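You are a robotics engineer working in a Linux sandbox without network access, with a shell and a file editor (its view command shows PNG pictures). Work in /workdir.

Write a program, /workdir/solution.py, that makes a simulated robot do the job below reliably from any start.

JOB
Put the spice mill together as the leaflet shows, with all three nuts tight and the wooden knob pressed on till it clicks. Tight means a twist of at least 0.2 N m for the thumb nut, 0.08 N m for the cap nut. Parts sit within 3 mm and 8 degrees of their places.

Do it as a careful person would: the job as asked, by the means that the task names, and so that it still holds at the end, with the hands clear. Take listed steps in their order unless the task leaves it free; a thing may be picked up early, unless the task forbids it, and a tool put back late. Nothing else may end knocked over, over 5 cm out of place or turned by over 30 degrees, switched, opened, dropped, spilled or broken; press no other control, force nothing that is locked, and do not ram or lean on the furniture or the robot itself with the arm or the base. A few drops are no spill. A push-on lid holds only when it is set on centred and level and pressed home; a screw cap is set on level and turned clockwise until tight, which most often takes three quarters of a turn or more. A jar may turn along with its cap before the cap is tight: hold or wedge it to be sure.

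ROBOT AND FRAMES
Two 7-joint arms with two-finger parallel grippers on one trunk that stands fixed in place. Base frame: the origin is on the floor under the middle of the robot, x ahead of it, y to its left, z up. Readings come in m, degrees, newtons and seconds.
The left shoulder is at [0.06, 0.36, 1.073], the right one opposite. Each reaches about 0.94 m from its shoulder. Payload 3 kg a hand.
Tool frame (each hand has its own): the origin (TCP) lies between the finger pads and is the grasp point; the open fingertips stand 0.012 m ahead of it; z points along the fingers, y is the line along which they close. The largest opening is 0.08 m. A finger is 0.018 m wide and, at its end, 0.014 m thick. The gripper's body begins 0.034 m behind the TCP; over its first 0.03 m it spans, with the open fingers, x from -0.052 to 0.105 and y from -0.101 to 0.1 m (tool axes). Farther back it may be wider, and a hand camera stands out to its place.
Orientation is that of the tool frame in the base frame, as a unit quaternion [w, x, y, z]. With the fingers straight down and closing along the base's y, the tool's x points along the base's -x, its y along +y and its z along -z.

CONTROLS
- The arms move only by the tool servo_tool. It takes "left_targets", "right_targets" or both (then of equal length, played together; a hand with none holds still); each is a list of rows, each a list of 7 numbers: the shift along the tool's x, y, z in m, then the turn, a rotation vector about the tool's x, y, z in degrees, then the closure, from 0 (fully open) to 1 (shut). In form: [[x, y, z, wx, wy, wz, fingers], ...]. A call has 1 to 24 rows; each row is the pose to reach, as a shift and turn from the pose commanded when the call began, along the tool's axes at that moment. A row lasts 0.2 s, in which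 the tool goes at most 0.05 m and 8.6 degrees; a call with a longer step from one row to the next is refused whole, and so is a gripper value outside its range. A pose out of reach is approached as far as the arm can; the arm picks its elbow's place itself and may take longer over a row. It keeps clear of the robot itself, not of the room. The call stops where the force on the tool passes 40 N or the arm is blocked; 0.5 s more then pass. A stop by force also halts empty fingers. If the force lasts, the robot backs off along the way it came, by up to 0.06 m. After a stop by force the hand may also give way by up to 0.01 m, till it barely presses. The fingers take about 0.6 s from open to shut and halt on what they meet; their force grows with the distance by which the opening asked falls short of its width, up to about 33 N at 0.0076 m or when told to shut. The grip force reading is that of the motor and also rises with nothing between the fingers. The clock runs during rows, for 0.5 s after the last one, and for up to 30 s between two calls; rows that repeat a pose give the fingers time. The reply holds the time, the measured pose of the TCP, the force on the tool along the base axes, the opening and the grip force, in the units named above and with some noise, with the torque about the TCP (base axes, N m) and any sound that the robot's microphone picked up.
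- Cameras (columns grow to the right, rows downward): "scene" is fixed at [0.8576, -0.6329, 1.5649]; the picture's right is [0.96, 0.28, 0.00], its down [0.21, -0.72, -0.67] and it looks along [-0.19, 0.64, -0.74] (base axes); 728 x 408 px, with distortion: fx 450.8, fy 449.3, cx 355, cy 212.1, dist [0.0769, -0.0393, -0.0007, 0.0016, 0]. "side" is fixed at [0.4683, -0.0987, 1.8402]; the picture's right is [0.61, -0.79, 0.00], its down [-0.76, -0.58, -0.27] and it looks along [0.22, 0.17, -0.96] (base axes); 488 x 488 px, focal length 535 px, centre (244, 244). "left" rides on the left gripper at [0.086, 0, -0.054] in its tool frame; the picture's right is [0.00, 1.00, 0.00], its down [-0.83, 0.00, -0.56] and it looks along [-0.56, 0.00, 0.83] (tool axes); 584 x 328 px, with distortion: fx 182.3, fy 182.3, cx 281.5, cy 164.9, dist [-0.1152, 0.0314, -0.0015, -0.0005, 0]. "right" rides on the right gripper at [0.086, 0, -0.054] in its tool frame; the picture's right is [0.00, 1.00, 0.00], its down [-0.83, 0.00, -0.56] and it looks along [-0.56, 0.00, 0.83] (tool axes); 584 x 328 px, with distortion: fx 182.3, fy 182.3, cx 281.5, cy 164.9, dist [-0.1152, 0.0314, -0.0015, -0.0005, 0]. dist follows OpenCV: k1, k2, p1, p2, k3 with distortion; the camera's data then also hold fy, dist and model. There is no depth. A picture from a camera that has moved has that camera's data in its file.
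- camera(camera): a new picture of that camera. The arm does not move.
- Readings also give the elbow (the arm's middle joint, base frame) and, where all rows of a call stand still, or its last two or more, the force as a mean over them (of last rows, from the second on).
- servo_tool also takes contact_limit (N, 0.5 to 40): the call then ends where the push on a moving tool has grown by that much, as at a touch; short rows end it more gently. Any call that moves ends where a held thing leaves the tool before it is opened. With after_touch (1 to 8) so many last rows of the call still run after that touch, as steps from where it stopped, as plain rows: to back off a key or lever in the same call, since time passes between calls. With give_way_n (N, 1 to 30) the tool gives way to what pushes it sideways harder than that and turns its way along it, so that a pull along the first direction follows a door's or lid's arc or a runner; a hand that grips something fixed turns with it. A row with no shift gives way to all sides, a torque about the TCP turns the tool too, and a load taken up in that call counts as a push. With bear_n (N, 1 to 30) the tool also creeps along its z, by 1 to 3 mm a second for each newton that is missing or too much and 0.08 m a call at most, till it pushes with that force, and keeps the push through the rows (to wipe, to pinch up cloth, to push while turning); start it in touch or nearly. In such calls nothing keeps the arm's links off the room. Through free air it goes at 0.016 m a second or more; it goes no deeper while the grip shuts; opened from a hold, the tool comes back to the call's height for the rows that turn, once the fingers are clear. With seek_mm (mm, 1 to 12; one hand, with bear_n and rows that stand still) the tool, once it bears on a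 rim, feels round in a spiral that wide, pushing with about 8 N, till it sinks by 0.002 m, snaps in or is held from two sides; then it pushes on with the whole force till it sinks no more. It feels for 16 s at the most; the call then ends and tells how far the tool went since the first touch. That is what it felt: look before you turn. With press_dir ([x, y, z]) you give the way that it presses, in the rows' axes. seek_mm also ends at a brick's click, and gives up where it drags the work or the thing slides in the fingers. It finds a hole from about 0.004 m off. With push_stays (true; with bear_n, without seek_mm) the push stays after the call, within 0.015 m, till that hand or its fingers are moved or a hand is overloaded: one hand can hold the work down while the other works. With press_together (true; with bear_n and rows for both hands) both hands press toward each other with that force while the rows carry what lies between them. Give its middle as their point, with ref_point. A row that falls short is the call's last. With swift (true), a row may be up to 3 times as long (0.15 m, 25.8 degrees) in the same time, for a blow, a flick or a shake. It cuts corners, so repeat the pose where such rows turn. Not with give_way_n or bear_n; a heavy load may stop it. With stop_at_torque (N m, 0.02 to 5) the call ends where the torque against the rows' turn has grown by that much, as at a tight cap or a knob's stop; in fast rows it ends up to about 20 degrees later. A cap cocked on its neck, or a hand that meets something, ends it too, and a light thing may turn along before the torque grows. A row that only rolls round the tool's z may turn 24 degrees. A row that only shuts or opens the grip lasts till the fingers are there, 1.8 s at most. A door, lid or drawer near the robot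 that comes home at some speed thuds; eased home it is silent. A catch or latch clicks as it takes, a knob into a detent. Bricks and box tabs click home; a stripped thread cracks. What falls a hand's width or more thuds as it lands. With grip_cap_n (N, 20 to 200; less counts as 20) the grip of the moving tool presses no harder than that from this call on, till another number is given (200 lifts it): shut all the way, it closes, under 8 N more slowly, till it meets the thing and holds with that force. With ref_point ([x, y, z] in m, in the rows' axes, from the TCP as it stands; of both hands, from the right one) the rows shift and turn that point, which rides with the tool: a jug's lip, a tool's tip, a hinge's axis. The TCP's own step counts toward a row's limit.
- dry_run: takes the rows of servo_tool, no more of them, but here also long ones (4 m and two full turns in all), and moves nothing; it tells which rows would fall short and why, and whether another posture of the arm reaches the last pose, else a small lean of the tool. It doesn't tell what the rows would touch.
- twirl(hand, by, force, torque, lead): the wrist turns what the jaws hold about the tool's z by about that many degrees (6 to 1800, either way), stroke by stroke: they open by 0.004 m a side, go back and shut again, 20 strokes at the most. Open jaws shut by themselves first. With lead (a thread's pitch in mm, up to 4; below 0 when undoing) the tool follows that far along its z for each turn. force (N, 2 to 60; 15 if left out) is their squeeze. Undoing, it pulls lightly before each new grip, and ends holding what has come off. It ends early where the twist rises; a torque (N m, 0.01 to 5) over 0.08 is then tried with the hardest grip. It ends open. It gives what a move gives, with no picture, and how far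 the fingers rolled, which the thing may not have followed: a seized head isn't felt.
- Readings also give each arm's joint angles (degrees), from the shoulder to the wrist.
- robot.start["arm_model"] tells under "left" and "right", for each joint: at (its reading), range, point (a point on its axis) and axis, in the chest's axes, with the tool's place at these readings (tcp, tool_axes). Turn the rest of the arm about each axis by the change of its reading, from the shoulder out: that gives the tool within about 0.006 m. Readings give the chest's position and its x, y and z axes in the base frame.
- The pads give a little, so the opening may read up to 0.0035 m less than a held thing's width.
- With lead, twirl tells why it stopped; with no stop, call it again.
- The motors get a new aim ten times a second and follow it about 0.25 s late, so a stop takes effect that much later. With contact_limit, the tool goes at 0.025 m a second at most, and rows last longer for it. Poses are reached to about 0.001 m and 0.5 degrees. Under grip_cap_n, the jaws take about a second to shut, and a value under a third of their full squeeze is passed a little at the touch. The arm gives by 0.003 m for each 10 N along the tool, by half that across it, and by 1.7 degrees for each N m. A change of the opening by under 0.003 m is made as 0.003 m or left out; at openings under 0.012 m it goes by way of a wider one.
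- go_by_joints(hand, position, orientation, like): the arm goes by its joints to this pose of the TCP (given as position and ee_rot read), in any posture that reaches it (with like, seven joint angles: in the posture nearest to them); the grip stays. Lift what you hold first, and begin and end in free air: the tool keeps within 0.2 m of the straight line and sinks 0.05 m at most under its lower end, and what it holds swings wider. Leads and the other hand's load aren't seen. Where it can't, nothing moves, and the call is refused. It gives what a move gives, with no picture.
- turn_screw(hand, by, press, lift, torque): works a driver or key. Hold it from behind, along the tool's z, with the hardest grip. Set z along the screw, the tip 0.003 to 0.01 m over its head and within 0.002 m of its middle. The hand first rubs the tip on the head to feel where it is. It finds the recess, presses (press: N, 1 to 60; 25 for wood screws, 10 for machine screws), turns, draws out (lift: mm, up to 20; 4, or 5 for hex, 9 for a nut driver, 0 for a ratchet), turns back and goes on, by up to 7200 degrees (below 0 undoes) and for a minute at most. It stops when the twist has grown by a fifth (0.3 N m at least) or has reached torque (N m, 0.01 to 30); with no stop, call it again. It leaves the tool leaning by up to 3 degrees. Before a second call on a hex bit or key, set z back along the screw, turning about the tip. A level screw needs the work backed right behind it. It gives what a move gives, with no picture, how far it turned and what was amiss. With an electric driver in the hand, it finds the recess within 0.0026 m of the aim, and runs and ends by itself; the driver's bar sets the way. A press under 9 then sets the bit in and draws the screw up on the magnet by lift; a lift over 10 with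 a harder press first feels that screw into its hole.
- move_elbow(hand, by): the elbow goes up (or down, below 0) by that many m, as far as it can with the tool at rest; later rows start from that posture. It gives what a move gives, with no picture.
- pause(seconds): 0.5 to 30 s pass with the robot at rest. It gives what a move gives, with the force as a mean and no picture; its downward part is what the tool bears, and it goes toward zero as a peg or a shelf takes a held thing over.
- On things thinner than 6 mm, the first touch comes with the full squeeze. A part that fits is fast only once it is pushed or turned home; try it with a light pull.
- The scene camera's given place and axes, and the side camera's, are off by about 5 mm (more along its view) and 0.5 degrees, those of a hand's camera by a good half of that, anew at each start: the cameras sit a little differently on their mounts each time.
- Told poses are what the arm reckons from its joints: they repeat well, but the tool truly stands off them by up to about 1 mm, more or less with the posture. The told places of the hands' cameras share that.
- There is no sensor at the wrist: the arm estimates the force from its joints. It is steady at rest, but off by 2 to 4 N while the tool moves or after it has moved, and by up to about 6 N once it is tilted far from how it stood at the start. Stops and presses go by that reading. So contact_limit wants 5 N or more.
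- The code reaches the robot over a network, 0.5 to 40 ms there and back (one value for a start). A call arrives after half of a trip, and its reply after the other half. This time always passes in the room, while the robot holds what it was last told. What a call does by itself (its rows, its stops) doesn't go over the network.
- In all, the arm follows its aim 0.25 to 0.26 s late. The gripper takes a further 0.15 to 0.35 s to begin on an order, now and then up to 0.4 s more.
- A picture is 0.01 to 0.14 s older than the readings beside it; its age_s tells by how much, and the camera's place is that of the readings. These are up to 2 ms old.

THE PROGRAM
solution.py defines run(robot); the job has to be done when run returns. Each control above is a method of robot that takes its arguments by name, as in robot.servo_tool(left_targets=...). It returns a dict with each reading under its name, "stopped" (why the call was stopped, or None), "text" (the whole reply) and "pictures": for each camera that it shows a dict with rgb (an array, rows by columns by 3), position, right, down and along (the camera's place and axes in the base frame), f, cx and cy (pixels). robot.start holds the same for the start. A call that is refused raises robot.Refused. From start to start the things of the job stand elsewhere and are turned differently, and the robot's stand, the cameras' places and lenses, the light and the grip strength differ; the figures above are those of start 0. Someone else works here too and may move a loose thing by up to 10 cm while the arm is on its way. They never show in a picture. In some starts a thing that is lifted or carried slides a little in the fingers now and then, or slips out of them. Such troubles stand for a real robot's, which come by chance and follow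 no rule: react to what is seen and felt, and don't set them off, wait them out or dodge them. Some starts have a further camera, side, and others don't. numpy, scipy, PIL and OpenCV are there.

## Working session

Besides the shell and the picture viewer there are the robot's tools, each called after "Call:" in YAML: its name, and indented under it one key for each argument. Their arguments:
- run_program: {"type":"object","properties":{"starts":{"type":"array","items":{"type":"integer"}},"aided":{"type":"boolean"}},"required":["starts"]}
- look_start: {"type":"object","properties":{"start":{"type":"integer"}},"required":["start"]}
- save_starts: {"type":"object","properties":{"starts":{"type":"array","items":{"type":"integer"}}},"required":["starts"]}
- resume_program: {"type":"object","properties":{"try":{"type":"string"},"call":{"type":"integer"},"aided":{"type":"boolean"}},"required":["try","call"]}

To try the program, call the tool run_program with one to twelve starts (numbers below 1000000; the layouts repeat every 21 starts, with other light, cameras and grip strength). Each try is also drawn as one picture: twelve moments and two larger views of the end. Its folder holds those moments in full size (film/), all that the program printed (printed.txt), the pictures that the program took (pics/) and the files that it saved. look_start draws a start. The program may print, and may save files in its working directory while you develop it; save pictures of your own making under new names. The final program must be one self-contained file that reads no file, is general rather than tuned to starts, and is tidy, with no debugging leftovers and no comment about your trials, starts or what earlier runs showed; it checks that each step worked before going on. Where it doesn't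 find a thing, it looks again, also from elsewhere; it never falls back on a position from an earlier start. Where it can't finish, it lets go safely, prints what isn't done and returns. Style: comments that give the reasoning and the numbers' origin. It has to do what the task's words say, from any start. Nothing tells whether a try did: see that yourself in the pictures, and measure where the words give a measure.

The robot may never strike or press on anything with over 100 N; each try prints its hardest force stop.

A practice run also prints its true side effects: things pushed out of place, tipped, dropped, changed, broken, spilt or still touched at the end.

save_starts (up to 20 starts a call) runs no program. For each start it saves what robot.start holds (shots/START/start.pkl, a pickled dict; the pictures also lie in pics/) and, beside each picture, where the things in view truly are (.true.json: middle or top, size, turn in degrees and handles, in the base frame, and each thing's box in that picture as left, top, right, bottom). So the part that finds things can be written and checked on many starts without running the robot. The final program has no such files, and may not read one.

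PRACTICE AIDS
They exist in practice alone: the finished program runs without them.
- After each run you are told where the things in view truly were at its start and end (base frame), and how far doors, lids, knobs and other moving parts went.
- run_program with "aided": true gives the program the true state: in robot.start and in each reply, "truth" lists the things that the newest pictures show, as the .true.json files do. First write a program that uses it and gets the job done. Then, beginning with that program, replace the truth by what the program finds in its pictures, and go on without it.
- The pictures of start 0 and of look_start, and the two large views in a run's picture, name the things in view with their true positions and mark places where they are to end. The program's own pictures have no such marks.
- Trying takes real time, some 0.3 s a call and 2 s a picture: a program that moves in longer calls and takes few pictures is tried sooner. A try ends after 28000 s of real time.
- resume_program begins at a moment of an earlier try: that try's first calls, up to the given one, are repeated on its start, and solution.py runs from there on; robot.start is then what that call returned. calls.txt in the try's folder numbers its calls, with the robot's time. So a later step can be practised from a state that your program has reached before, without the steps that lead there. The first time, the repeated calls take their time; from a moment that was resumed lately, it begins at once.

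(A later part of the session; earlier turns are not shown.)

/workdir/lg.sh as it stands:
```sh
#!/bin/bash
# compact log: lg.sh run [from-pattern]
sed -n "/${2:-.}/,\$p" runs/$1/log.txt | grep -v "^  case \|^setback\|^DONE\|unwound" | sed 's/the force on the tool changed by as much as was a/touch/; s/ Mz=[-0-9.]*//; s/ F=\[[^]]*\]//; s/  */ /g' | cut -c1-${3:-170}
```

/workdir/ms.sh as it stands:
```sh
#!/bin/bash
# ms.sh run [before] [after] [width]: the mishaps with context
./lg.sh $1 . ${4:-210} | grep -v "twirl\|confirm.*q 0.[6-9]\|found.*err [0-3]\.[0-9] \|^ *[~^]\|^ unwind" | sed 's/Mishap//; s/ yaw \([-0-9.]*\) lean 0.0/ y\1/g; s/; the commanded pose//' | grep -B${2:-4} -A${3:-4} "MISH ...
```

Call:
run_program:
  starts: [66,68,64,71,74,75,81,76,83,67,79,70]
  aided: true

```text
start 66: the program ran to its end; ended at 1616 s after 815 calls; force stops 0; side effects: none; picture: runs/035_start66/film.png
truly, at the start (base frame, m): mill case middle [0.743, 0.07, 0.82], turned -105.0 degrees; spice drawer middle [0.69, 0.24, 0.761], turned -88.0 degrees; mill shaft middle [0.858, 0.214, 0.813], turned -84.0 degrees; cone burr middle [0.739, 0.315, 0.752], turned -69.0 degrees; ring burr middle [0.621, 0.35, 0.75], turned -125.0 degrees; brass hopper middle [0.844, 0.392, 0.761], turned -109.0 degrees; iron bridge middle [0.881, -0.144, 0.745], turned -89.0 degrees; bronze bush middle [0.831, -0.064, 0.75], turned -103.0 degrees; spacer ring middle [0.782, -0.083, 0.746], turned -78.0 degrees; crank arm middle [0.684, -0.118, 0.753], turned -74.0 degrees; thumb nut middle [0.799, -0.246, 0.748], turned -104.0 degrees; thumb nut middle [0.741, -0.211, 0.748], turned -112.0 degrees; cap nut middle [0.783, -0.297, 0.751], turned -72.0 degrees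; wooden knob middle [0.606, -0.109, 0.757], turned -52.0 degrees
truly, at the end (base frame, m): mill case middle [0.743, 0.07, 0.82], turned -105.0 degrees; spice drawer middle [0.72, 0.076, 0.775], turned -105.0 degrees; cone burr middle [0.743, 0.07, 0.836], turned -165.0 degrees; ring burr middle [0.743, 0.071, 0.834], turned 135.0 degrees; brass hopper middle [0.744, 0.07, 0.858], turned -132.0 degrees; iron bridge middle [0.743, 0.07, 0.885], turned -105.0 degrees; spacer ring middle [0.742, 0.07, 0.906], turned -110.0 degrees; crank arm middle [0.732, 0.029, 0.924], turned -104.0 degrees; thumb nut middle [0.756, 0.119, 0.897], turned -84.0 degrees; thumb nut middle [0.73, 0.022, 0.897], turned -161.0 degrees; cap nut middle [0.742, 0.07, 0.933], turned -48.0 degrees; wooden knob middle [0.721, -0.013, 0.937], turned -45.0 degrees; star knob middle [0.67, 0.695, 0.751], turned -90.0 degrees
the spice mill is put together | mishaps 2

start 68: the program ran to its end; ended at 1714 s after 915 calls; force stops 0; side effects: none; picture: runs/035_start68/film.png
truly, at the start (base frame, m): mill case middle [0.753, 0.057, 0.82], turned -62.0 degrees; spice drawer middle [0.71, 0.221, 0.761], turned -78.0 degrees; mill shaft middle [0.82, 0.206, 0.813], turned -84.0 degrees; cone burr middle [0.786, 0.339, 0.752], turned -98.0 degrees; ring burr middle [0.687, 0.362, 0.75], turned -66.0 degrees; brass hopper middle [0.923, 0.3, 0.761], turned -82.0 degrees; iron bridge middle [0.824, -0.135, 0.745], turned -97.0 degrees; bronze bush middle [0.698, -0.092, 0.75], turned -70.0 degrees; spacer ring middle [0.761, -0.154, 0.746], turned -90.0 degrees; crank arm middle [0.593, -0.068, 0.753], turned -84.0 degrees; thumb nut middle [0.725, -0.216, 0.748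], turned -115.0 degrees; thumb nut middle [0.779, -0.279, 0.748], turned -67.0 degrees; cap nut middle [0.727, -0.298, 0.751], turned -105.0 degrees; wooden knob middle [0.661, -0.181, 0.757], turned -62.0 degrees; shaft holder middle [0.82, 0.206, 0.753], turned -84.0 degrees
truly, at the end (base frame, m): mill case middle [0.743, 0.06, 0.82], turned -62.0 degrees; spice drawer middle [0.722, 0.049, 0.775], turned -62.0 degrees; mill shaft middle [0.743, 0.06, 0.866], turned -63.0 degrees; cone burr middle [0.743, 0.06, 0.836], turned -61.0 degrees; ring burr middle [0.743, 0.06, 0.834], turned -123.0 degrees; brass hopper middle [0.744, 0.06, 0.858], turned -62.0 degrees; iron bridge middle [0.743, 0.059, 0.885], turned -62.0 degrees; bronze bush middle [0.743, 0.06, 0.89], turned -43.0 degrees; spacer ring middle [0.743, 0.061, 0.906], turned -73.0 degrees; crank arm middle [0.762, 0.023, 0.924], turned -63.0 degrees; thumb nut middle [0.766, 0.016, 0.897], turned -122.0 degrees; thumb nut middle [0.72, 0.104, 0.897], turned -55.0 degrees; cap nut middle [0.743, 0.06, 0.933], turned -24.0 degrees; wooden knob middle [0.782, -0.016, 0.937], turned -73.0 degrees; star knob middle [0.67, 0.695, 0.751], turned -90.0 degrees
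the spice mill is put together | mishaps 2

start 64: the program ran to its end; ended at 1753 s after 942 calls; force stops 0; side effects: none; picture: runs/035_start64/film.png
truly, at the start (base frame, m): mill case middle [0.764, 0.073, 0.82], turned -93.0 degrees; spice drawer middle [0.676, 0.277, 0.761], turned -107.0 degrees; mill shaft middle [0.868, 0.247, 0.813], turned -111.0 degrees; cone burr middle [0.784, 0.292, 0.752], turned -77.0 degrees; ring burr middle [0.694, 0.388, 0.75], turned -95.0 degrees; brass hopper middle [0.914, 0.366, 0.761], turned -108.0 degrees; iron bridge middle [0.817, -0.124, 0.745], turned -89.0 degrees; bronze bush middle [0.714, -0.088, 0.75], turned -99.0 degrees; spacer ring middle [0.764, -0.091, 0.746], turned -94.0 degrees; crank arm middle [0.635, 0.02, 0.753], turned -79.0 degrees; thumb nut middle [0.72, -0.203, 0.748], turned -61.0 degrees; thumb nut middle [0.871, -0.332, 0.748], turned -69.0 degrees; cap nut middle [0.794, -0.272, 0.751], turned -79.0 degrees; wooden knob middle [0.783, -0.222, 0.757], turned -109.0 degrees; shaft holder middle [0.868, 0.247, 0.753], turned -111.0 degrees
truly, at the end (base frame, m): mill case middle [0.764, 0.073, 0.82], turned -93.0 degrees; spice drawer middle [0.74, 0.075, 0.775], turned -93.0 degrees; mill shaft middle [0.763, 0.074, 0.866], turned -94.0 degrees; cone burr middle [0.763, 0.073, 0.836], turned -98.0 degrees; ring burr middle [0.763, 0.073, 0.834], turned -153.0 degrees; brass hopper middle [0.763, 0.072, 0.858], turned -130.0 degrees; iron bridge middle [0.763, 0.072, 0.885], turned -93.0 degrees; bronze bush middle [0.763, 0.073, 0.89], turned -107.0 degrees; spacer ring middle [0.763, 0.074, 0.906], turned -115.0 degrees; crank arm middle [0.76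, 0.032, 0.924], turned -94.0 degrees; thumb nut middle [0.766, 0.123, 0.897], turned 92.0 degrees; thumb nut middle [0.761, 0.023, 0.897], turned -95.0 degrees; cap nut middle [0.763, 0.074, 0.933], turned 11.0 degrees; wooden knob middle [0.757, -0.012, 0.937], turned -98.0 degrees; star knob middle [0.67, 0.695, 0.751], turned -90.0 degrees
the spice mill is put together | mishaps 2

start 71: the program ran to its end; ended at 1492 s after 703 calls; force stops 0; side effects: none; picture: runs/035_start71/film.png
truly, at the start (base frame, m): mill case middle [0.751, 0.073, 0.82], turned -98.0 degrees; spice drawer middle [0.623, 0.218, 0.761], turned -96.0 degrees; mill shaft middle [0.792, 0.242, 0.813], turned -67.0 degrees; cone burr middle [0.772, 0.356, 0.752], turned -71.0 degrees; ring burr middle [0.653, 0.362, 0.75], turned -61.0 degrees; brass hopper middle [0.88, 0.366, 0.761], turned -111.0 degrees; iron bridge middle [0.822, -0.152, 0.745], turned -78.0 degrees; bronze bush middle [0.641, 0.056, 0.75], turned -74.0 degrees; spacer ring middle [0.74, -0.092, 0.746], turned -68.0 degrees; crank arm middle [0.612, -0.132, 0.753], turned -123.0 degrees; thumb nut middle [0.737, -0.208, 0.748], turned -69.0 degrees; thumb nut middle [0.702, -0.287, 0.748], turned -73.0 degrees; cap nut middle [0.799, -0.249, 0.751], turned -88.0 degrees; wooden knob middle [0.665, -0.215, 0.757], turned -103.0 degrees; shaft holder middle [0.792, 0.242, 0.753], turned -67.0 degrees
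truly, at the end (base frame, m): mill case middle [0.75, 0.073, 0.82], turned -97.0 degrees; spice drawer middle [0.727, 0.075, 0.775], turned -97.0 degrees; mill shaft middle [0.75, 0.074, 0.866], turned -98.0 degrees; cone burr middle [0.75, 0.074, 0.836], turned -95.0 degrees; ring burr middle [0.75, 0.073, 0.834], turned -157.0 degrees; brass hopper middle [0.75, 0.073, 0.858], turned -137.0 degrees; iron bridge middle [0.75, 0.073, 0.885], turned -97.0 degrees; bronze bush middle [0.75, 0.074, 0.89], turned -82.0 degrees; spacer ring middle [0.751, 0.074, 0.906], turned -68.0 degrees; crank arm middle [0.745, 0.033, 0.924], turned -98.0 degrees; thumb nut middle [0.744, 0.024, 0.897], turned -42.0 degrees; thumb nut middle [0.757, 0.123, 0.897], turned -90.0 degrees; cap nut middle [0.75, 0.075, 0.933], turned -56.0 degrees; wooden knob middle [0.738, -0.01, 0.937], turned -93.0 degrees; shaft holder middle [0.792, 0.241, 0.753], turned -67.0 degrees; star knob middle [0.67, 0.695, 0.751], turned -90.0 degrees
the spice mill is put together | mishaps 0

start 74: the program ran to its end; ended at 813 s after 784 calls; force stops 0; side effects: none; picture: runs/035_start74/film.png
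truly, at the start (base frame, m): mill case middle [0.795, 0.034, 0.82], turned -101.0 degrees; spice drawer middle [0.677, 0.175, 0.761], turned -91.0 degrees; mill shaft middle [0.856, 0.184, 0.813], turned -81.0 degrees; cone burr middle [0.648, 0.342, 0.752], turned -113.0 degrees; ring burr middle [0.771, 0.251, 0.75], turned -78.0 degrees; brass hopper middle [0.899, 0.317, 0.761], turned -88.0 degrees; iron bridge middle [0.837, -0.158, 0.745], turned -109.0 degrees; bronze bush middle [0.711, -0.089, 0.75], turned -93.0 degrees; spacer ring middle [0.666, -0.156, 0.746], turned -117.0 degrees; crank arm middle [0.628, -0.062, 0.753], turned -111.0 degrees; thumb nut middle [0.764, -0.213, 0.748], turned -101.0 degrees; thumb nut middle [0.845, -0.332, 0.748], turned -89.0 degrees; cap nut middle [0.763, -0.284, 0.751], turned -60.0 degrees; wooden knob middle [0.677, -0.229, 0.757], turned -95.0 degrees
truly, at the end (base frame, m): mill case middle [0.774, 0.037, 0.82], turned -102.0 degrees; spice drawer middle [0.751, 0.042, 0.775], turned -102.0 degrees; mill shaft middle [0.776, 0.162, 0.751], turned 116.0 degrees; cone burr middle [0.648, 0.342, 0.752], turned -113.0 degrees; ring burr middle [0.771, 0.251, 0.75], turned -78.0 degrees; brass hopper middle [0.899, 0.317, 0.761], turned -88.0 degrees; iron bridge middle [0.837, -0.158, 0.745], turned -109.0 degrees; bronze bush middle [0.711, -0.089, 0.75], turned -93.0 degrees; spacer ring middle [0.666, -0.156, 0.746], turned -117.0 degrees; crank arm middle [0.628, -0.062, 0.753], turned -111.0 degrees; thumb nut middle [0.764, -0.213, 0.748], turned -101.0 degrees; thumb nut middle [0.845, -0.332, 0.748], turned -89.0 degrees; cap nut middle [0.763, -0.284, 0.751], turned -60.0 degrees; wooden knob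 middle [0.677, -0.229, 0.757], turned -95.0 degrees; star knob middle [0.67, 0.695, 0.751], turned -90.0 degrees
not done: mount the shaft; mount the cone; mount the ring; mount the hopper; mount the bridge; mount the bush; mount the thumb nut; mount the second thumb nut; tighten the second thumb nut; tighten the thumb nut; mount the spacer; mount the crank; mount the cap nut; tighten the cap nut; turn the cra | mishaps 8

start 75: the program ran to its end; ended at 1427 s after 666 calls; force stops 0; side effects: none; picture: runs/035_start75/film.png
truly, at the start (base frame, m): mill case middle [0.758, 0.096, 0.82], turned -81.0 degrees; spice drawer middle [0.68, 0.249, 0.761], turned -93.0 degrees; mill shaft middle [0.807, 0.235, 0.813], turned -112.0 degrees; cone burr middle [0.754, 0.332, 0.752], turned -117.0 degrees; ring burr middle [0.688, 0.324, 0.75], turned -88.0 degrees; brass hopper middle [0.837, 0.358, 0.761], turned -87.0 degrees; iron bridge middle [0.829, -0.134, 0.745], turned -96.0 degrees; bronze bush middle [0.874, -0.036, 0.75], turned -125.0 degrees; spacer ring middle [0.707, -0.038, 0.746], turned -114.0 degrees; crank arm middle [0.613, -0.043, 0.753], turned -80.0 degrees; thumb nut middle [0.716, -0.226, 0.748], turned -71.0 degrees; thumb nut middle [0.798, -0.294, 0.748], turned -125.0 degrees; cap nut middle [0.782, -0.239, 0.751], turned -59.0 degrees; wooden knob middle [0.627, -0.163, 0.757], turned -73.0 degrees; shaft holder middle [0.807, 0.235, 0.753], turned -112.0 degrees
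truly, at the end (base frame, m): mill case middle [0.758, 0.096, 0.82], turned -81.0 degrees; spice drawer middle [0.734, 0.092, 0.775], turned -81.0 degrees; mill shaft middle [0.757, 0.096, 0.866], turned -81.0 degrees; cone burr middle [0.758, 0.096, 0.836], turned -140.0 degrees; ring burr middle [0.758, 0.096, 0.834], turned -141.0 degrees; brass hopper middle [0.758, 0.095, 0.858], turned -108.0 degrees; iron bridge middle [0.757, 0.096, 0.885], turned 98.0 degrees; bronze bush middle [0.757, 0.095, 0.89], turned 174.0 degrees; spacer ring middle [0.757, 0.095, 0.906], turned -113.0 degrees; crank arm middle [0.764, 0.055, 0.924], turned -80.0 degrees; thumb nut middle [0.765, 0.046, 0.897], turned -62.0 degrees; thumb nut middle [0.75, 0.145, 0.897], turned -100.0 degrees; cap nut middle [0.757, 0.096, 0.933], turned 31.0 degrees; wooden knob middle [0.771, 0.012, 0.937], turned -68.0 degrees; star knob middle [0.67, 0.695, 0.751], turned -90.0 degrees; shaft holder middle [0.807, 0.235, 0.753], turned -112.0 degrees
the spice mill is put together | mishaps 0

start 81: the program ran to its end; ended at 1569 s after 768 calls; force stops 0; side effects: none; picture: runs/035_start81/film.png
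truly, at the start (base frame, m): mill case middle [0.796, 0.084, 0.82], turned -96.0 degrees; spice drawer middle [0.642, 0.16, 0.761], turned -117.0 degrees; mill shaft middle [0.815, 0.225, 0.813], turned -124.0 degrees; cone burr middle [0.799, 0.363, 0.752], turned -84.0 degrees; ring burr middle [0.723, 0.395, 0.75], turned -65.0 degrees; brass hopper middle [0.929, 0.363, 0.761], turned -74.0 degrees; iron bridge middle [0.851, -0.103, 0.745], turned -91.0 degrees; bronze bush middle [0.654, 0.055, 0.75], turned -124.0 degrees; spacer ring middle [0.769, -0.085, 0.746], turned -54.0 degrees; crank arm middle [0.601, -0.086, 0.753], turned -85.0 degrees; thumb nut middle [0.716, -0.273, 0.748], turned -69.0 degrees; thumb nut middle [0.7, -0.329, 0.748], turned -86.0 degrees; cap nut middle [0.778, -0.215, 0.751], turned -91.0 degrees; wooden knob middle [0.612, -0.209, 0.757], turned -127.0 degrees; shaft holder middle [0.815, 0.225, 0.753], turned -124.0 degrees
truly, at the end (base frame, m): mill case middle [0.788, 0.084, 0.82], turned -97.0 degrees; spice drawer middle [0.765, 0.087, 0.775], turned -97.0 degrees; mill shaft middle [0.788, 0.084, 0.866], turned -98.0 degrees; cone burr middle [0.788, 0.084, 0.836], turned -159.0 degrees; ring burr middle [0.788, 0.084, 0.834], turned -158.0 degrees; brass hopper middle [0.788, 0.084, 0.858], turned -102.0 degrees; iron bridge middle [0.788, 0.083, 0.885], turned -97.0 degrees; bronze bush middle [0.788, 0.084, 0.89], turned -113.0 degrees; spacer ring middle [0.788, 0.084, 0.906], turned -23.0 degrees; crank arm middle [0.782, 0.043, 0.924], turned -98.0 degrees; thumb nut middle [0.782, 0.034, 0.897], turned -63.0 degrees; thumb nut middle [0.794, 0.134, 0.897], turned -63.0 degrees; cap nut middle [0.789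, 0.084, 0.933], turned -50.0 degrees; wooden knob middle [0.776, 0.0, 0.937], turned -124.0 degrees; star knob middle [0.67, 0.695, 0.751], turned -90.0 degrees; shaft holder middle [0.815, 0.225, 0.753], turned -124.0 degrees
the spice mill is put together | mishaps 0

start 76: the program ran to its end; ended at 1585 s after 742 calls; force stops 0; side effects: none; picture: runs/035_start76/film.png
truly, at the start (base frame, m): mill case middle [0.792, 0.06, 0.82], turned -117.0 degrees; spice drawer middle [0.623, 0.253, 0.761], turned -78.0 degrees; mill shaft middle [0.834, 0.25, 0.813], turned -109.0 degrees; cone burr middle [0.815, 0.323, 0.752], turned -103.0 degrees; ring burr middle [0.669, 0.393, 0.75], turned -118.0 degrees; brass hopper middle [0.777, 0.404, 0.761], turned -88.0 degrees; iron bridge middle [0.855, -0.119, 0.745], turned -75.0 degrees; bronze bush middle [0.749, -0.092, 0.75], turned -60.0 degrees; spacer ring middle [0.795, -0.157, 0.746], turned -93.0 degrees; crank arm middle [0.631, 0.009, 0.753], turned -100.0 degrees; thumb nut middle [0.762, -0.226, 0.748], turned -96.0 degrees; thumb nut middle [0.687, -0.315, 0.748], turned -75.0 degrees; cap nut middle [0.83, -0.295, 0.751], turned -127.0 degrees; wooden knob middle [0.675, -0.23, 0.757], turned -111.0 degrees
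truly, at the end (base frame, m): mill case middle [0.787, 0.06, 0.82], turned -118.0 degrees; spice drawer middle [0.766, 0.07, 0.775], turned -118.0 degrees; mill shaft middle [0.787, 0.06, 0.866], turned -118.0 degrees; cone burr middle [0.787, 0.06, 0.836], turned -61.0 degrees; ring burr middle [0.786, 0.061, 0.834], turned 2.0 degrees; brass hopper middle [0.787, 0.06, 0.858], turned -129.0 degrees; iron bridge middle [0.787, 0.06, 0.885], turned 62.0 degrees; bronze bush middle [0.787, 0.06, 0.89], turned -69.0 degrees; spacer ring middle [0.787, 0.06, 0.906], turned -60.0 degrees; crank arm middle [0.767, 0.024, 0.924], turned -118.0 degrees; thumb nut middle [0.763, 0.016, 0.897], turned -87.0 degrees; thumb nut middle [0.81, 0.104, 0.897], turned -39.0 degrees; cap nut middle [0.787, 0.06, 0.933], turned -75.0 degrees; wooden knob middle [0.747, -0.015, 0.937], turned -102.0 degrees; star knob middle [0.67, 0.695, 0.751], turned -90.0 degrees; shaft holder middle [0.834, 0.25, 0.753], turned -109.0 degrees
the spice mill is put together | mishaps 0

start 83: the program ran to its end; ended at 1634 s after 781 calls; force stops 0; side effects: none; picture: runs/035_start83/film.png
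truly, at the start (base frame, m): mill case middle [0.774, 0.083, 0.82], turned -100.0 degrees; spice drawer middle [0.637, 0.235, 0.761], turned -104.0 degrees; mill shaft middle [0.776, 0.254, 0.813], turned -82.0 degrees; cone burr middle [0.85, 0.28, 0.752], turned -76.0 degrees; ring burr middle [0.637, 0.381, 0.75], turned -102.0 degrees; brass hopper middle [0.938, 0.359, 0.761], turned -109.0 degrees; iron bridge middle [0.831, -0.149, 0.745], turned -70.0 degrees; bronze bush middle [0.695, -0.104, 0.75], turned -118.0 degrees; spacer ring middle [0.74, -0.167, 0.746], turned -52.0 degrees; crank arm middle [0.631, -0.001, 0.753], turned -122.0 degrees; thumb nut middle [0.71, -0.229, 0.748], turned -86.0 degrees; thumb nut middle [0.766, -0.282, 0.748], turned -99.0 degrees; cap nut middle [0.906, -0.214, 0.751], turned -59.0 degrees; wooden knob middle [0.631, -0.136, 0.757], turned -79.0 degrees; shaft holder middle [0.776, 0.254, 0.753], turned -82.0 degrees
truly, at the end (base frame, m): mill case middle [0.774, 0.084, 0.82], turned -101.0 degrees; spice drawer middle [0.751, 0.088, 0.775], turned -101.0 degrees; mill shaft middle [0.775, 0.083, 0.866], turned -102.0 degrees; cone burr middle [0.774, 0.084, 0.836], turned -43.0 degrees; ring burr middle [0.774, 0.083, 0.834], turned 139.0 degrees; brass hopper middle [0.775, 0.083, 0.858], turned -117.0 degrees; iron bridge middle [0.775, 0.084, 0.885], turned 79.0 degrees; bronze bush middle [0.775, 0.083, 0.89], turned -101.0 degrees; spacer ring middle [0.776, 0.083, 0.906], turned -6.0 degrees; crank arm middle [0.767, 0.042, 0.924], turned -102.0 degrees; thumb nut middle [0.765, 0.035, 0.897], turned -105.0 degrees; thumb nut middle [0.784, 0.133, 0.897], turned -51.0 degrees; cap nut middle [0.776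, 0.083, 0.933], turned -47.0 degrees; wooden knob middle [0.759, -0.001, 0.937], turned -70.0 degrees; shaft holder middle [0.776, 0.253, 0.753], turned -82.0 degrees; star knob middle [0.67, 0.695, 0.751], turned -90.0 degrees
the spice mill is put together | mishaps 1

start 67: the program ran to its end; ended at 1054 s after 854 calls; force stops 0; side effects: none; picture: runs/035_start67/film.png
truly, at the start (base frame, m): mill case middle [0.781, 0.046, 0.82], turned -77.0 degrees; spice drawer middle [0.625, 0.243, 0.761], turned -98.0 degrees; mill shaft middle [0.783, 0.222, 0.813], turned -73.0 degrees; cone burr middle [0.743, 0.308, 0.752], turned -103.0 degrees; ring burr middle [0.636, 0.344, 0.75], turned -124.0 degrees; brass hopper middle [0.904, 0.304, 0.761], turned -94.0 degrees; iron bridge middle [0.837, -0.152, 0.745], turned -76.0 degrees; bronze bush middle [0.756, -0.101, 0.75], turned -107.0 degrees; spacer ring middle [0.761, -0.155, 0.746], turned -105.0 degrees; crank arm middle [0.661, -0.038, 0.753], turned -79.0 degrees; thumb nut middle [0.777, -0.223, 0.748], turned -108.0 degrees; thumb nut middle [0.813, -0.312, 0.748], turned -85.0 degrees; cap nut middle [0.899, -0.299, 0.751], turned -82.0 degrees; wooden knob middle [0.714, -0.3, 0.757], turned -122.0 degrees; shaft holder middle [0.783, 0.222, 0.753], turned -73.0 degrees
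truly, at the end (base frame, m): mill case middle [0.759, 0.051, 0.82], turned -77.0 degrees; spice drawer middle [0.736, 0.045, 0.775], turned -77.0 degrees; mill shaft middle [0.758, 0.051, 0.866], turned -94.0 degrees; cone burr middle [0.759, 0.051, 0.836], turned -155.0 degrees; brass hopper middle [0.759, 0.051, 0.858], turned -114.0 degrees; iron bridge middle [0.759, 0.05, 0.885], turned -77.0 degrees; bronze bush middle [0.685, 0.124, 0.75], turned 158.0 degrees; spacer ring middle [0.707, -0.215, 0.746], turned -75.0 degrees; crank arm middle [0.662, -0.111, 0.753], turned -80.0 degrees; thumb nut middle [0.632, 0.01, 0.748], turned -77.0 degrees; thumb nut middle [0.813, -0.312, 0.748], turned -85.0 degrees; cap nut middle [0.899, -0.299, 0.751], turned -82.0 degrees; wooden knob middle [0.714, -0.3, 0.757], turned -122.0 degrees; shaft holder middle [0.784, 0.222, 0.753], turned -73.0 degrees; star knob middle [0.67, 0.695, 0.751], turned -90.0 degrees
not done: mount the bush; mount the thumb nut; mount the second thumb nut; tighten the second thumb nut; tighten the thumb nut; mount the spacer; mount the crank; mount the cap nut; tighten the cap nut; turn the crank along the bridge; set the knob on; press the knob home; check the crank's turn | mishaps 9

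start 79: the program ran to its end; ended at 1753 s after 917 calls; force stops 0; side effects: none; picture: runs/035_start79/film.png
truly, at the start (base frame, m): mill case middle [0.79, 0.061, 0.82], turned -60.0 degrees; spice drawer middle [0.703, 0.255, 0.761], turned -120.0 degrees; mill shaft middle [0.849, 0.224, 0.813], turned -89.0 degrees; cone burr middle [0.759, 0.364, 0.752], turned -101.0 degrees; ring burr middle [0.682, 0.372, 0.75], turned -124.0 degrees; brass hopper middle [0.86, 0.39, 0.761], turned -82.0 degrees; iron bridge middle [0.848, -0.149, 0.745], turned -83.0 degrees; bronze bush middle [0.679, -0.092, 0.75], turned -62.0 degrees; spacer ring middle [0.714, -0.151, 0.746], turned -99.0 degrees; crank arm middle [0.602, -0.118, 0.753], turned -76.0 degrees; thumb nut middle [0.713, -0.269, 0.748], turned -113.0 degrees; thumb nut middle [0.781, -0.218, 0.748], turned -71.0 degrees; cap nut middle [0.896, -0.272, 0.751], turned -60.0 degrees; wooden knob middle [0.659, -0.159, 0.757], turned -102.0 degrees; shaft holder middle [0.849, 0.224, 0.753], turned -89.0 degrees
truly, at the end (base frame, m): mill case middle [0.754, 0.072, 0.82], turned -61.0 degrees; spice drawer middle [0.734, 0.06, 0.775], turned -61.0 degrees; mill shaft middle [0.755, 0.072, 0.866], turned -61.0 degrees; cone burr middle [0.755, 0.072, 0.836], turned -120.0 degrees; ring burr middle [0.755, 0.072, 0.834], turned 179.0 degrees; brass hopper middle [0.755, 0.072, 0.858], turned -122.0 degrees; iron bridge middle [0.755, 0.072, 0.885], turned 119.0 degrees; bronze bush middle [0.755, 0.071, 0.89], turned -43.0 degrees; spacer ring middle [0.755, 0.071, 0.906], turned -69.0 degrees; crank arm middle [0.776, 0.034, 0.924], turned -61.0 degrees; thumb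 nut middle [0.779, 0.028, 0.897], turned -46.0 degrees; thumb nut middle [0.73, 0.115, 0.897], turned -66.0 degrees; cap nut middle [0.756, 0.071, 0.933], turned 27.0 degrees; wooden knob middle [0.797, -0.004, 0.936], turned -100.0 degrees; star knob middle [0.67, 0.695, 0.751], turned -90.0 degrees
the spice mill is put together | mishaps 2

start 70: the program ran to its end; ended at 1538 s after 719 calls; force stops 0; side effects: none; picture: runs/035_start70/film.png
truly, at the start (base frame, m): mill case middle [0.804, 0.091, 0.82], turned -88.0 degrees; spice drawer middle [0.648, 0.158, 0.761], turned -100.0 degrees; mill shaft middle [0.811, 0.232, 0.813], turned -64.0 degrees; cone burr middle [0.741, 0.319, 0.752], turned -102.0 degrees; ring burr middle [0.689, 0.374, 0.75], turned -90.0 degrees; brass hopper middle [0.841, 0.363, 0.761], turned -89.0 degrees; iron bridge middle [0.848, -0.106, 0.745], turned -94.0 degrees; bronze bush middle [0.784, -0.06, 0.75], turned -78.0 degrees; spacer ring middle [0.686, -0.107, 0.746], turned -117.0 degrees; crank arm middle [0.622, -0.004, 0.753], turned -70.0 degrees; thumb nut middle [0.789, -0.205, 0.748], turned -108.0 degrees; thumb nut middle [0.825, -0.329, 0.748], turned -62.0 degrees; cap nut middle [0.777, -0.273, 0.751], turned -110.0 degrees; wooden knob middle [0.677, -0.219, 0.757], turned -120.0 degrees; shaft holder middle [0.811, 0.232, 0.753], turned -64.0 degrees
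truly, at the end (base frame, m): mill case middle [0.789, 0.091, 0.82], turned -90.0 degrees; spice drawer middle [0.766, 0.091, 0.775], turned -90.0 degrees; mill shaft middle [0.789, 0.092, 0.866], turned -91.0 degrees; cone burr middle [0.789, 0.092, 0.836], turned -148.0 degrees; ring burr middle [0.789, 0.091, 0.834], turned -150.0 degrees; brass hopper middle [0.79, 0.091, 0.858], turned -107.0 degrees; iron bridge middle [0.789, 0.092, 0.885], turned 90.0 degrees; bronze bush middle [0.789, 0.093, 0.89], turned -106.0 degrees; spacer ring middle [0.789, 0.093, 0.906], turned -81.0 degrees; crank arm middle [0.788, 0.052, 0.924], turned -91.0 degrees; thumb nut middle [0.789, 0.041, 0.897], turned -97.0 degrees; thumb nut middle [0.789, 0.141, 0.897], turned -64.0 degrees; cap nut middle [0.789, 0.093, 0.933], turned -56.0 degrees; wooden knob middle [0.787, 0.008, 0.938], turned -92.0 degrees; star knob middle [0.67, 0.695, 0.751], turned -90.0 degrees; shaft holder middle [0.811, 0.232, 0.753], turned -64.0 degrees
the spice mill is put together | mishaps 0
```

```bash
cd /workdir && ./lg.sh 035_start74 "plan shaft" 230 | grep -v "found.*err [0-3]\.[0-9] " | head -40; echo; ./lg.sh 035_start67 "plan bridge" 230 | grep -v "found.*err [0-3]\.[0-9] \|confirm.*q 0.[6-9]" | head -60
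```

```text
plan shaft at [856.4 185.4 747. ] yaw 9.6 lean 0.0: left cost 0.6 tilt 35->35 wind 20->8 goal [774.9 36.7 800.5] yaw -2.2 lean 0.0 t=175
 #39 confirm shaft moved [-0.4 -1.3] 0.0 lean 0 q 0.76
 #40 confirm shaft moved [0.2 0.1] 0.0 lean 0 q 0.73
 #41 confirm shaft moved [-0.1 -0.3] 0.0 lean 0 q 0.69
 grasped t=195 p=[855.8 183.8 847.5] w=9.1 g=32.1 9.4
FAKE SLIDE
 !! left <genexpr><play<<genexpr><move<follow<go t=200 p=[ 788.3 61.3 1023.1] w=0.0 g=23.8 the held thing left the tool; the commanded pose {'heard': 'thud'} [23.0, 33.5, 1.5, 87.0, -35.8, 34.7, -120.9]
MISHAP Mishap('the left arm was held up on its way, or lost its load') ["t=200 p=[ 788.3 61.3 1023.1] w=0.0 g=23.8 the held thing left the tool; the commanded pose {'heard': 'thud'}"]
 truth shaft [803. 96. 823.] tilt 7 | in case [-63.7 16.1 83. ] 14
#44 survey t=236 cpu=48 {'shaft': (776, 162, 734, 97)}
 found holder 0.95 [856.3 185.1 740. ] yaw 9.6 lean 0.0
 found shaft 0.07 [857.4 185.6 747. ] yaw 9.6 lean 0.0[err 84.7 0d tilt 97]
 #59 examined shaft 0.26 [ 925.2 -175.3 748.8] yaw -176.7 lean 92.0[err 368.8 0d tilt 97]
 #60 examined shaft 0.14 [932.4 330.1 748.8] yaw 77.4 lean 92.0[err 229.6 0d tilt 97]
 #61 examined shaft 0.24 [ 919. -177.4 748.8] yaw -175.9 lean 92.0[err 368.3 0d tilt 97]
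 found shaft 0.15 None
 #64 inspect shaft high 3.4 lean 0 q 0.16
MISHAP Mishap('not found: shaft') ['t=295 p=[652.6 60.5 918.2] w=80.0 g=0.1 ']
#66 survey t=331 cpu=61 {'shaft': (776, 162, 734, 97)}
 found shaft -0.00 [857.6 187.4 747. ] yaw 9.4 lean 0.0[err 85.5 0d tilt 97]
 #81 examined shaft 0.27 [ 926.4 -175.8 748.8] yaw -176.5 lean 92.0[err 369.8 0d tilt 97]
 #82 examined shaft 0.35 [970.9 521.4 748.8] yaw -179.0 lean 92.0[err 408.8 0d tilt 97]
 #83 examined shaft 0.19 [891.4 254.1 748.8] yaw 168.2 lean 92.0[err 147.7 0d tilt 97]
 found shaft 0.12 None
 #86 inspect shaft high 1.1 lean 0 q 0.26
MISHAP Mishap('not found: shaft') ['t=382 p=[649.4 36.3 918. ] w=79.8 g=0.1 ']
#88 survey t=420 cpu=71 {'shaft': (776, 162, 734, 97)}
 found shaft 0.08 [858.3 185.4 747. ] yaw 9.7 lean 0.0[err 85.5 0d tilt 97]
 #103 examined shaft 0.26 [ 920. -176.5 748.8] yaw -176.3 lean 92.0[err 367.9 0d tilt 97]
 #104 examined shaft 0.22 [931.6 332.6 748.8] yaw 77.9 lean 92.0[err 230.9 0d tilt 97]
 #105 examined shaft 0.20 [ 804.6 -385.8 748.8] yaw -179.2 lean 92.0[err 548.6 0d tilt 97]
 found shaft 0.34 None
 #108 inspect shaft high 2.7 lean 0 q 0.23
MISHAP Mishap('the shaft was not found') ['t=474 p=[651.5 61.5 916.9] w=80.0 g=0.0 ']
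#110 survey t=509 cpu=83 {'shaft': (776, 162, 734, 97)}
 found holder 0.95 [856.3 185.2 740. ] yaw 9.5 lean 0.0
 found shaft 0.06 [857.3 185.6 747. ] yaw 9.5 lean 0.0[err 84.6 0d tilt 97]
 #125 examined shaft 0.26 [ 922.1 -175.9 748.8] yaw -176.5 lean 92.0[err 368.2 0d tilt 97]
 #126 examined shaft 0.20 [886.3 254.8 748.8] yaw 167.8 lean 92.0[err 144.2 0d tilt 97]
 found shaft 0.15 None

plan bridge at [ 836.6 -152.3 740. ] yaw 104.0 lean 0.0: None
plan bridge at [ 836.6 -152.3 740. ] yaw 104.0 lean 0.0: None
 way bridge right 60 2.89 2.89
plan spacer at [ 759.7 -154.1 740. ] yaw 0.0 lean 0.0: right cost 1.2 tilt 35->35 wind -50->-20 goal [ 705. -215. 740.] yaw 30.0 lean 0.0 t=484
 grasped t=505 p=[ 759.8 -156.3 757.2] w=26.9 g=37.3 27.8
plan bush at [ 755.8 -100.5 740. ] yaw 0.0 lean 0.0: right cost 3.6 tilt 35->35 wind 50->0 goal [690. 175. 740.] yaw -50.0 lean 0.0 t=516
 grasped t=528 p=[ 755.6 -101.5 767.3] w=22.4 g=37.6 23.4
plan second thumb nut at [ 776.8 -222.1 740. ] yaw 0.0 lean 0.0: right cost 0.7 tilt 35->35 wind -30->-0 goal [630. 10. 740.] yaw 30.0 lean 0.0 t=543
 grasped t=559 p=[ 774.9 -223.9 758.6] w=25.5 g=38.3 26.8
plan bridge at [ 805.9 -161. 740. ] yaw 104.0 lean 0.0: right cost 7.8 tilt 10->10 wind -76->-78 goal [758.4 50.2 880. ] yaw 102.5 lean 0.0 t=586
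 grasped t=600 p=[ 812.7 -187.1 757.1] w=25.8 g=37.8 26
 #152 sight bridge moved [-1.2 -0.5 0. ] -0.2 q 0.94 | slid [-1.1 -1.2 0.5] q 0.96 w=25.5
 insert t=616 p=[765. 22.6 897.2] w=25.8 g=38.2 bridge 0.12 [0. 0. 0.] 0
 #156 inspect bridge high -0.2 lean 0 q 0.90
 truth bridge [759. 50. 880.] tilt 0 | in case [ 1. -0.2 140. ] 0
plan bush at [690.7 175.1 740. ] yaw -50.0 lean 0.0: right cost 3.9 tilt 35->35 wind 0->13 goal [758.2 50.8 880. ] yaw -37.3 lean 0.0 t=626
 grasped t=638 p=[690. 174.2 766.9] w=22.4 g=38.3 23.4
MISHAP Mishap('the bush was held up or lost') ['t=640 p=[689.7 175. 792. ] w=0.0 g=29.5 the held thing left the tool; the commanded pose ']
 truth bush [685. 124. 740.] tilt 179 | in case [-87.8 -55.7 0. ] -125
#164 survey t=677 cpu=81 {'bush': (685, 124, 740, 180)}
 #173 examined bush 0.81 [684.3 123.6 760. ] yaw 180.0 lean 180.0[err 0.8 0d tilt 180]
plan bush at [684.3 123.6 760. ] yaw 180.0 lean 180.0: None
plan bush at [684.3 123.6 760. ] yaw 180.0 lean 180.0: None
MISHAP Mishap('the bush could not be taken') ['t=692 p=[636.7 85.3 804.5] w=79.9 g=0.1 ']
 unwind t=734 p=[ 609.6 428.7 1092. ] w=79.9 g=0.1 [78.3, 21.2, -92.8, 114.2, 22.3, 68.4, -133.2]
#180 survey t=751 cpu=109 {'bush': (685, 124, 740, 180)}
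plan bush at [684.5 124.3 760. ] yaw 180.0 lean 180.0: None
plan bush at [684.5 124.3 760. ] yaw 180.0 lean 180.0: None
MISHAP Mishap('the bush could not be taken') ['t=751 p=[779.8 358.9 974.6] w=79.9 g=0.2 ']
#193 survey t=805 cpu=127 {'bush': (685, 124, 740, 180)}
plan bush at [684.2 123.9 760. ] yaw 180.0 lean 180.0: None
plan bush at [684.2 123.9 760. ] yaw 180.0 lean 180.0: None
MISHAP Mishap('the bush could not be taken') ['t=805 p=[779.7 405.1 975. ] w=79.9 g=0.1 ']
#206 survey t=859 cpu=146 {'bush': (685, 124, 740, 180)}
plan bush at [684.1 124.2 760. ] yaw 180.0 lean 180.0: None
plan bush at [684.1 124.2 760. ] yaw 180.0 lean 180.0: None
MISHAP Mishap('the bush could not be taken') ['t=859 p=[781. 449.5 975.7] w=79.9 g=0.0 ']
#219 survey t=917 cpu=166 {'bush': (685, 124, 740, 180)}
plan bush at [684. 124.2 760. ] yaw 180.0 lean 180.0: None
plan bush at [684. 124.2 760. ] yaw 180.0 lean 180.0: None
MISHAP Mishap('the bush could not be taken') ['t=917 p=[780. 358.9 974.4] w=79.9 g=0.1 ']
#232 survey t=973 cpu=185 {'bush': (685, 124, 740, 180)}
plan bush at [683.8 124. 760. ] yaw 180.0 lean 180.0: None
plan bush at [683.8 124. 760. ] yaw 180.0 lean 180.0: None
MISHAP Mishap('the bush could not be taken') ['t=973 p=[779.5 405.5 975.5] w=79.9 g=0.1 ']
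#245 survey t=1027 cpu=204 {'bush': (685, 124, 740, 180)}
plan bush at [684.1 123.9 760. ] yaw 180.0 lean 180.0: None
plan bush at [684.1 123.9 760. ] yaw 180.0 lean 180.0: None
MISHAP Mishap('the bush could not be taken') ['t=1027 p=[780.2 450.7 975. ] w=79.9 g=0.1 ']
not done: mount the bush; mount the thumb nut; mount the second thumb nut; tighten the second thumb nut; tighten the thumb nut; mount the spacer; mount the crank; mount the cap nut; tighten the cap nut; turn the crank along the br
```

```bash
cd /workdir && cat sv.py; ls runs/035_start74 | head -80 | tr '\n' ' '; python sv.py o.png runs/035_start74/v044_sv{6,7,8,9,10,11}.pkl; for s in 66 68 64 83 79; do echo == $s; ./ms.sh 035_start$s 1 1 200; done
```

```text
"""sv.py out.png file...: overlay saved single views, cropped round the part"""
import sys
exec(open('lib.py').read()); exec(open('dv.py').read().split('import builtins')[0])
P=make_parts(); tiles=[]
for f in sys.argv[2:]:
    v=loadv(f); m=getattr(v,'meta',None)
    items=[(P[m[0]].shape,Pose(m[1],m[2]))] if m and len(m)>2 else []
    overlay(v,items,'/tmp/o',4); im=cv2.imread('/tmp/o.png')
    c=v.project(items[0][1](items[0][0].middle))*4 if items else np.array(im.shape[1::-1])/2
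    x,y=np.clip(c.astype(int),[350,280],[im.shape[1]-350,im.shape[0]-280])
    t=im[y-280:y+280,x-350:x+350].copy(); cv2.putText(t,f[-40:],(5,20),0,0.6,(255,0,0),2); tiles.append(t)
while len(tiles)%2: tiles.append(tiles[0]*0)
cv2.imwrite(sys.argv[1],np.vstack([np.hstack(tiles[i:i+2]) for i in range(0,len(tiles),2)]))
calls.txt film film.png log.txt pics printed.txt solution.py v001_sv0.pkl v001_sv1.pkl v001_sv10.pkl v001_sv11.pkl v001_sv2.pkl v001_sv3.pkl v001_sv4.pkl v001_sv5.pkl v001_sv6.pkl v001_sv7.pkl v001_sv8.pkl v001_sv9.pkl v001_truth.pkl v026_confirm_drawer.pkl v027_confirm_drawer.pkl v028_confirm_drawer.pkl v030_sight_drawer.pkl v039_confirm_shaft.pkl v040_confirm_shaft.pkl v041_confirm_shaft.pkl v043_mishap_left.pkl v044_sv0.pkl v044_sv1.pkl v044_sv10.pkl v044_sv11.pkl v044_sv2.pkl v044_sv3.pkl v044_sv4.pkl v044_sv5.pkl v044_sv6.pkl v044_sv7.pkl v044_sv8.pkl v044_sv9.pkl v044_truth.pkl v059_ex0.pkl v059_ex1.pkl v059_ex2.pkl v060_ex0.pkl v060_ex1.pkl v060_ex2.pkl v061_ex0.pkl v061_ex1.pkl v061_ex2.pkl v064_inspect_shaft.pkl v065_mishap_right.pkl v066_sv0.pkl v066_sv1.pkl v066_sv10.pkl v066_sv11.pkl v066_sv2.pkl v066_sv3.pkl v066_sv4.pkl v066_sv5.pkl v066_sv6.pkl v066_sv7.pkl v066_sv8.pkl v066_sv9.pkl v066_truth.pkl v081_ex0.pkl v081_ex1.pkl v081_ex2.pkl v082_ex0.pkl v082_ex1.pkl v082_ex2.pkl v083_ex0.pkl v083_ex1.pkl v083_ex2.pkl v086_inspect_shaft.pkl v087_mishap_left.pkl v088_sv0.pkl v088_sv1.pkl v088_sv10.pkl v088_sv11.pkl == 66
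 #23 confirm drawer moved [ 0.7 -1.2] 0.7 lean 0 q 0.39
MISHAP ('the drawer is not where it was') ['t=120 p=[654.9 240. 769.5] w=75.0 g=0.0 ']
#25 survey t=158 cpu=40 {}
--
 #246 confirm crank moved [-0.2 2.5] -5.5 lean 11 q 0.49
MISHAP ('the crank is not where it was') ['t=1471 p=[750. -21.2 973.9] w=22.3 g=0.1 ']
#248 survey t=1505 cpu=78 {}
== 68
 grasped t=158 p=[587.9 -26.8 756.9] w=22.6 g=28.1 23.4
MISHAP ('the right arm was held up on its way, or lost its load') ['t=160 p=[587.4 -27.4 811.1] w=0.0 g=22.0 the held thing left the tool ']
 truth crank [571.8 -18.9 740. ] tilt 0 | in case [ -10.7 -188.2 0. ] 41
--
 !! left <genexpr><play<<genexpr><move<follow<go t=353 p=[781.2 334.3 995.5] w=0.0 g=15.6 the held thing left the tool {'heard': 'thud'} [4.9, 24.0, -4.2, 107.3, -58.2, 18.7, -101.
MISHAP ('the left arm was held up on its way, or lost its load') ["t=353 p=[781.2 334.3 995.5] w=0.0 g=15.6 the held thing left the tool {'heard': 'thud'}"]
 truth cone [788. 337. 744.] tilt 0 | in case [-223.5 169.8 4. ] -39
== 64
 #78 confirm ring moved [-7.7 -1.2] -0.9 lean 0 q 0.02
MISHAP ('the ring is not where it was') ['t=292 p=[689.4 383.4 814.5] w=60.7 g=0.0 ']
#80 survey t=332 cpu=63 {}
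--
 grasped t=509 p=[ 718.7 -202.5 758.5] w=25.5 g=40.5 26.8
MISHAP ('the right arm was held up on its way, or lost its load') ['t=513 p=[ 719.9 -202.5 989.1] w=0.0 g=31.3 the held thing left the tool ']
 truth thumb nut [ 683. -225. 740.] tilt 179 | in case [301.8 -65.3 0. ] 47
== 83
plan cone at [850.2 281.8 740. ] y91.1: left cost 6.8 tilt 42->42 wind 276->36 goal [675. 280. 740.] y-148.9 t=283
MISHAP ('the cone could not be taken') ['t=288 p=[849.2 287.7 809.6] w=41.4 g=0.0 ']
#68 survey t=337 cpu=73 {}
== 79
 #29 confirm drawer moved [10.6 9.7] -0.8 lean 0 q 0.09
MISHAP ('the drawer is not where it was') ['t=171 p=[673.7 271.5 818.2] w=75.6 g=0.1 ']
 !! left <genexpr><play<<genexpr><move<follow<go t=178 p=[ 672.1 271.5 1022.5] w=80.1 g=0.1 {'left hand out of reach, approached as far as the arm can': 'row 8 (row 8: joint 5, 6 at its end (1 is at t
--
 grasped t=537 p=[618.1 177.1 756.8] w=25.5 g=35.0 26
MISHAP ('the left arm was held up on its way, or lost its load') ['t=540 p=[618. 176.9 864.9] w=0.0 g=27.3 the held thing left the tool ']
 truth bridge [644. 176. 740.] tilt 0 | in case [-144.3 -45.8 0. ] 58
```

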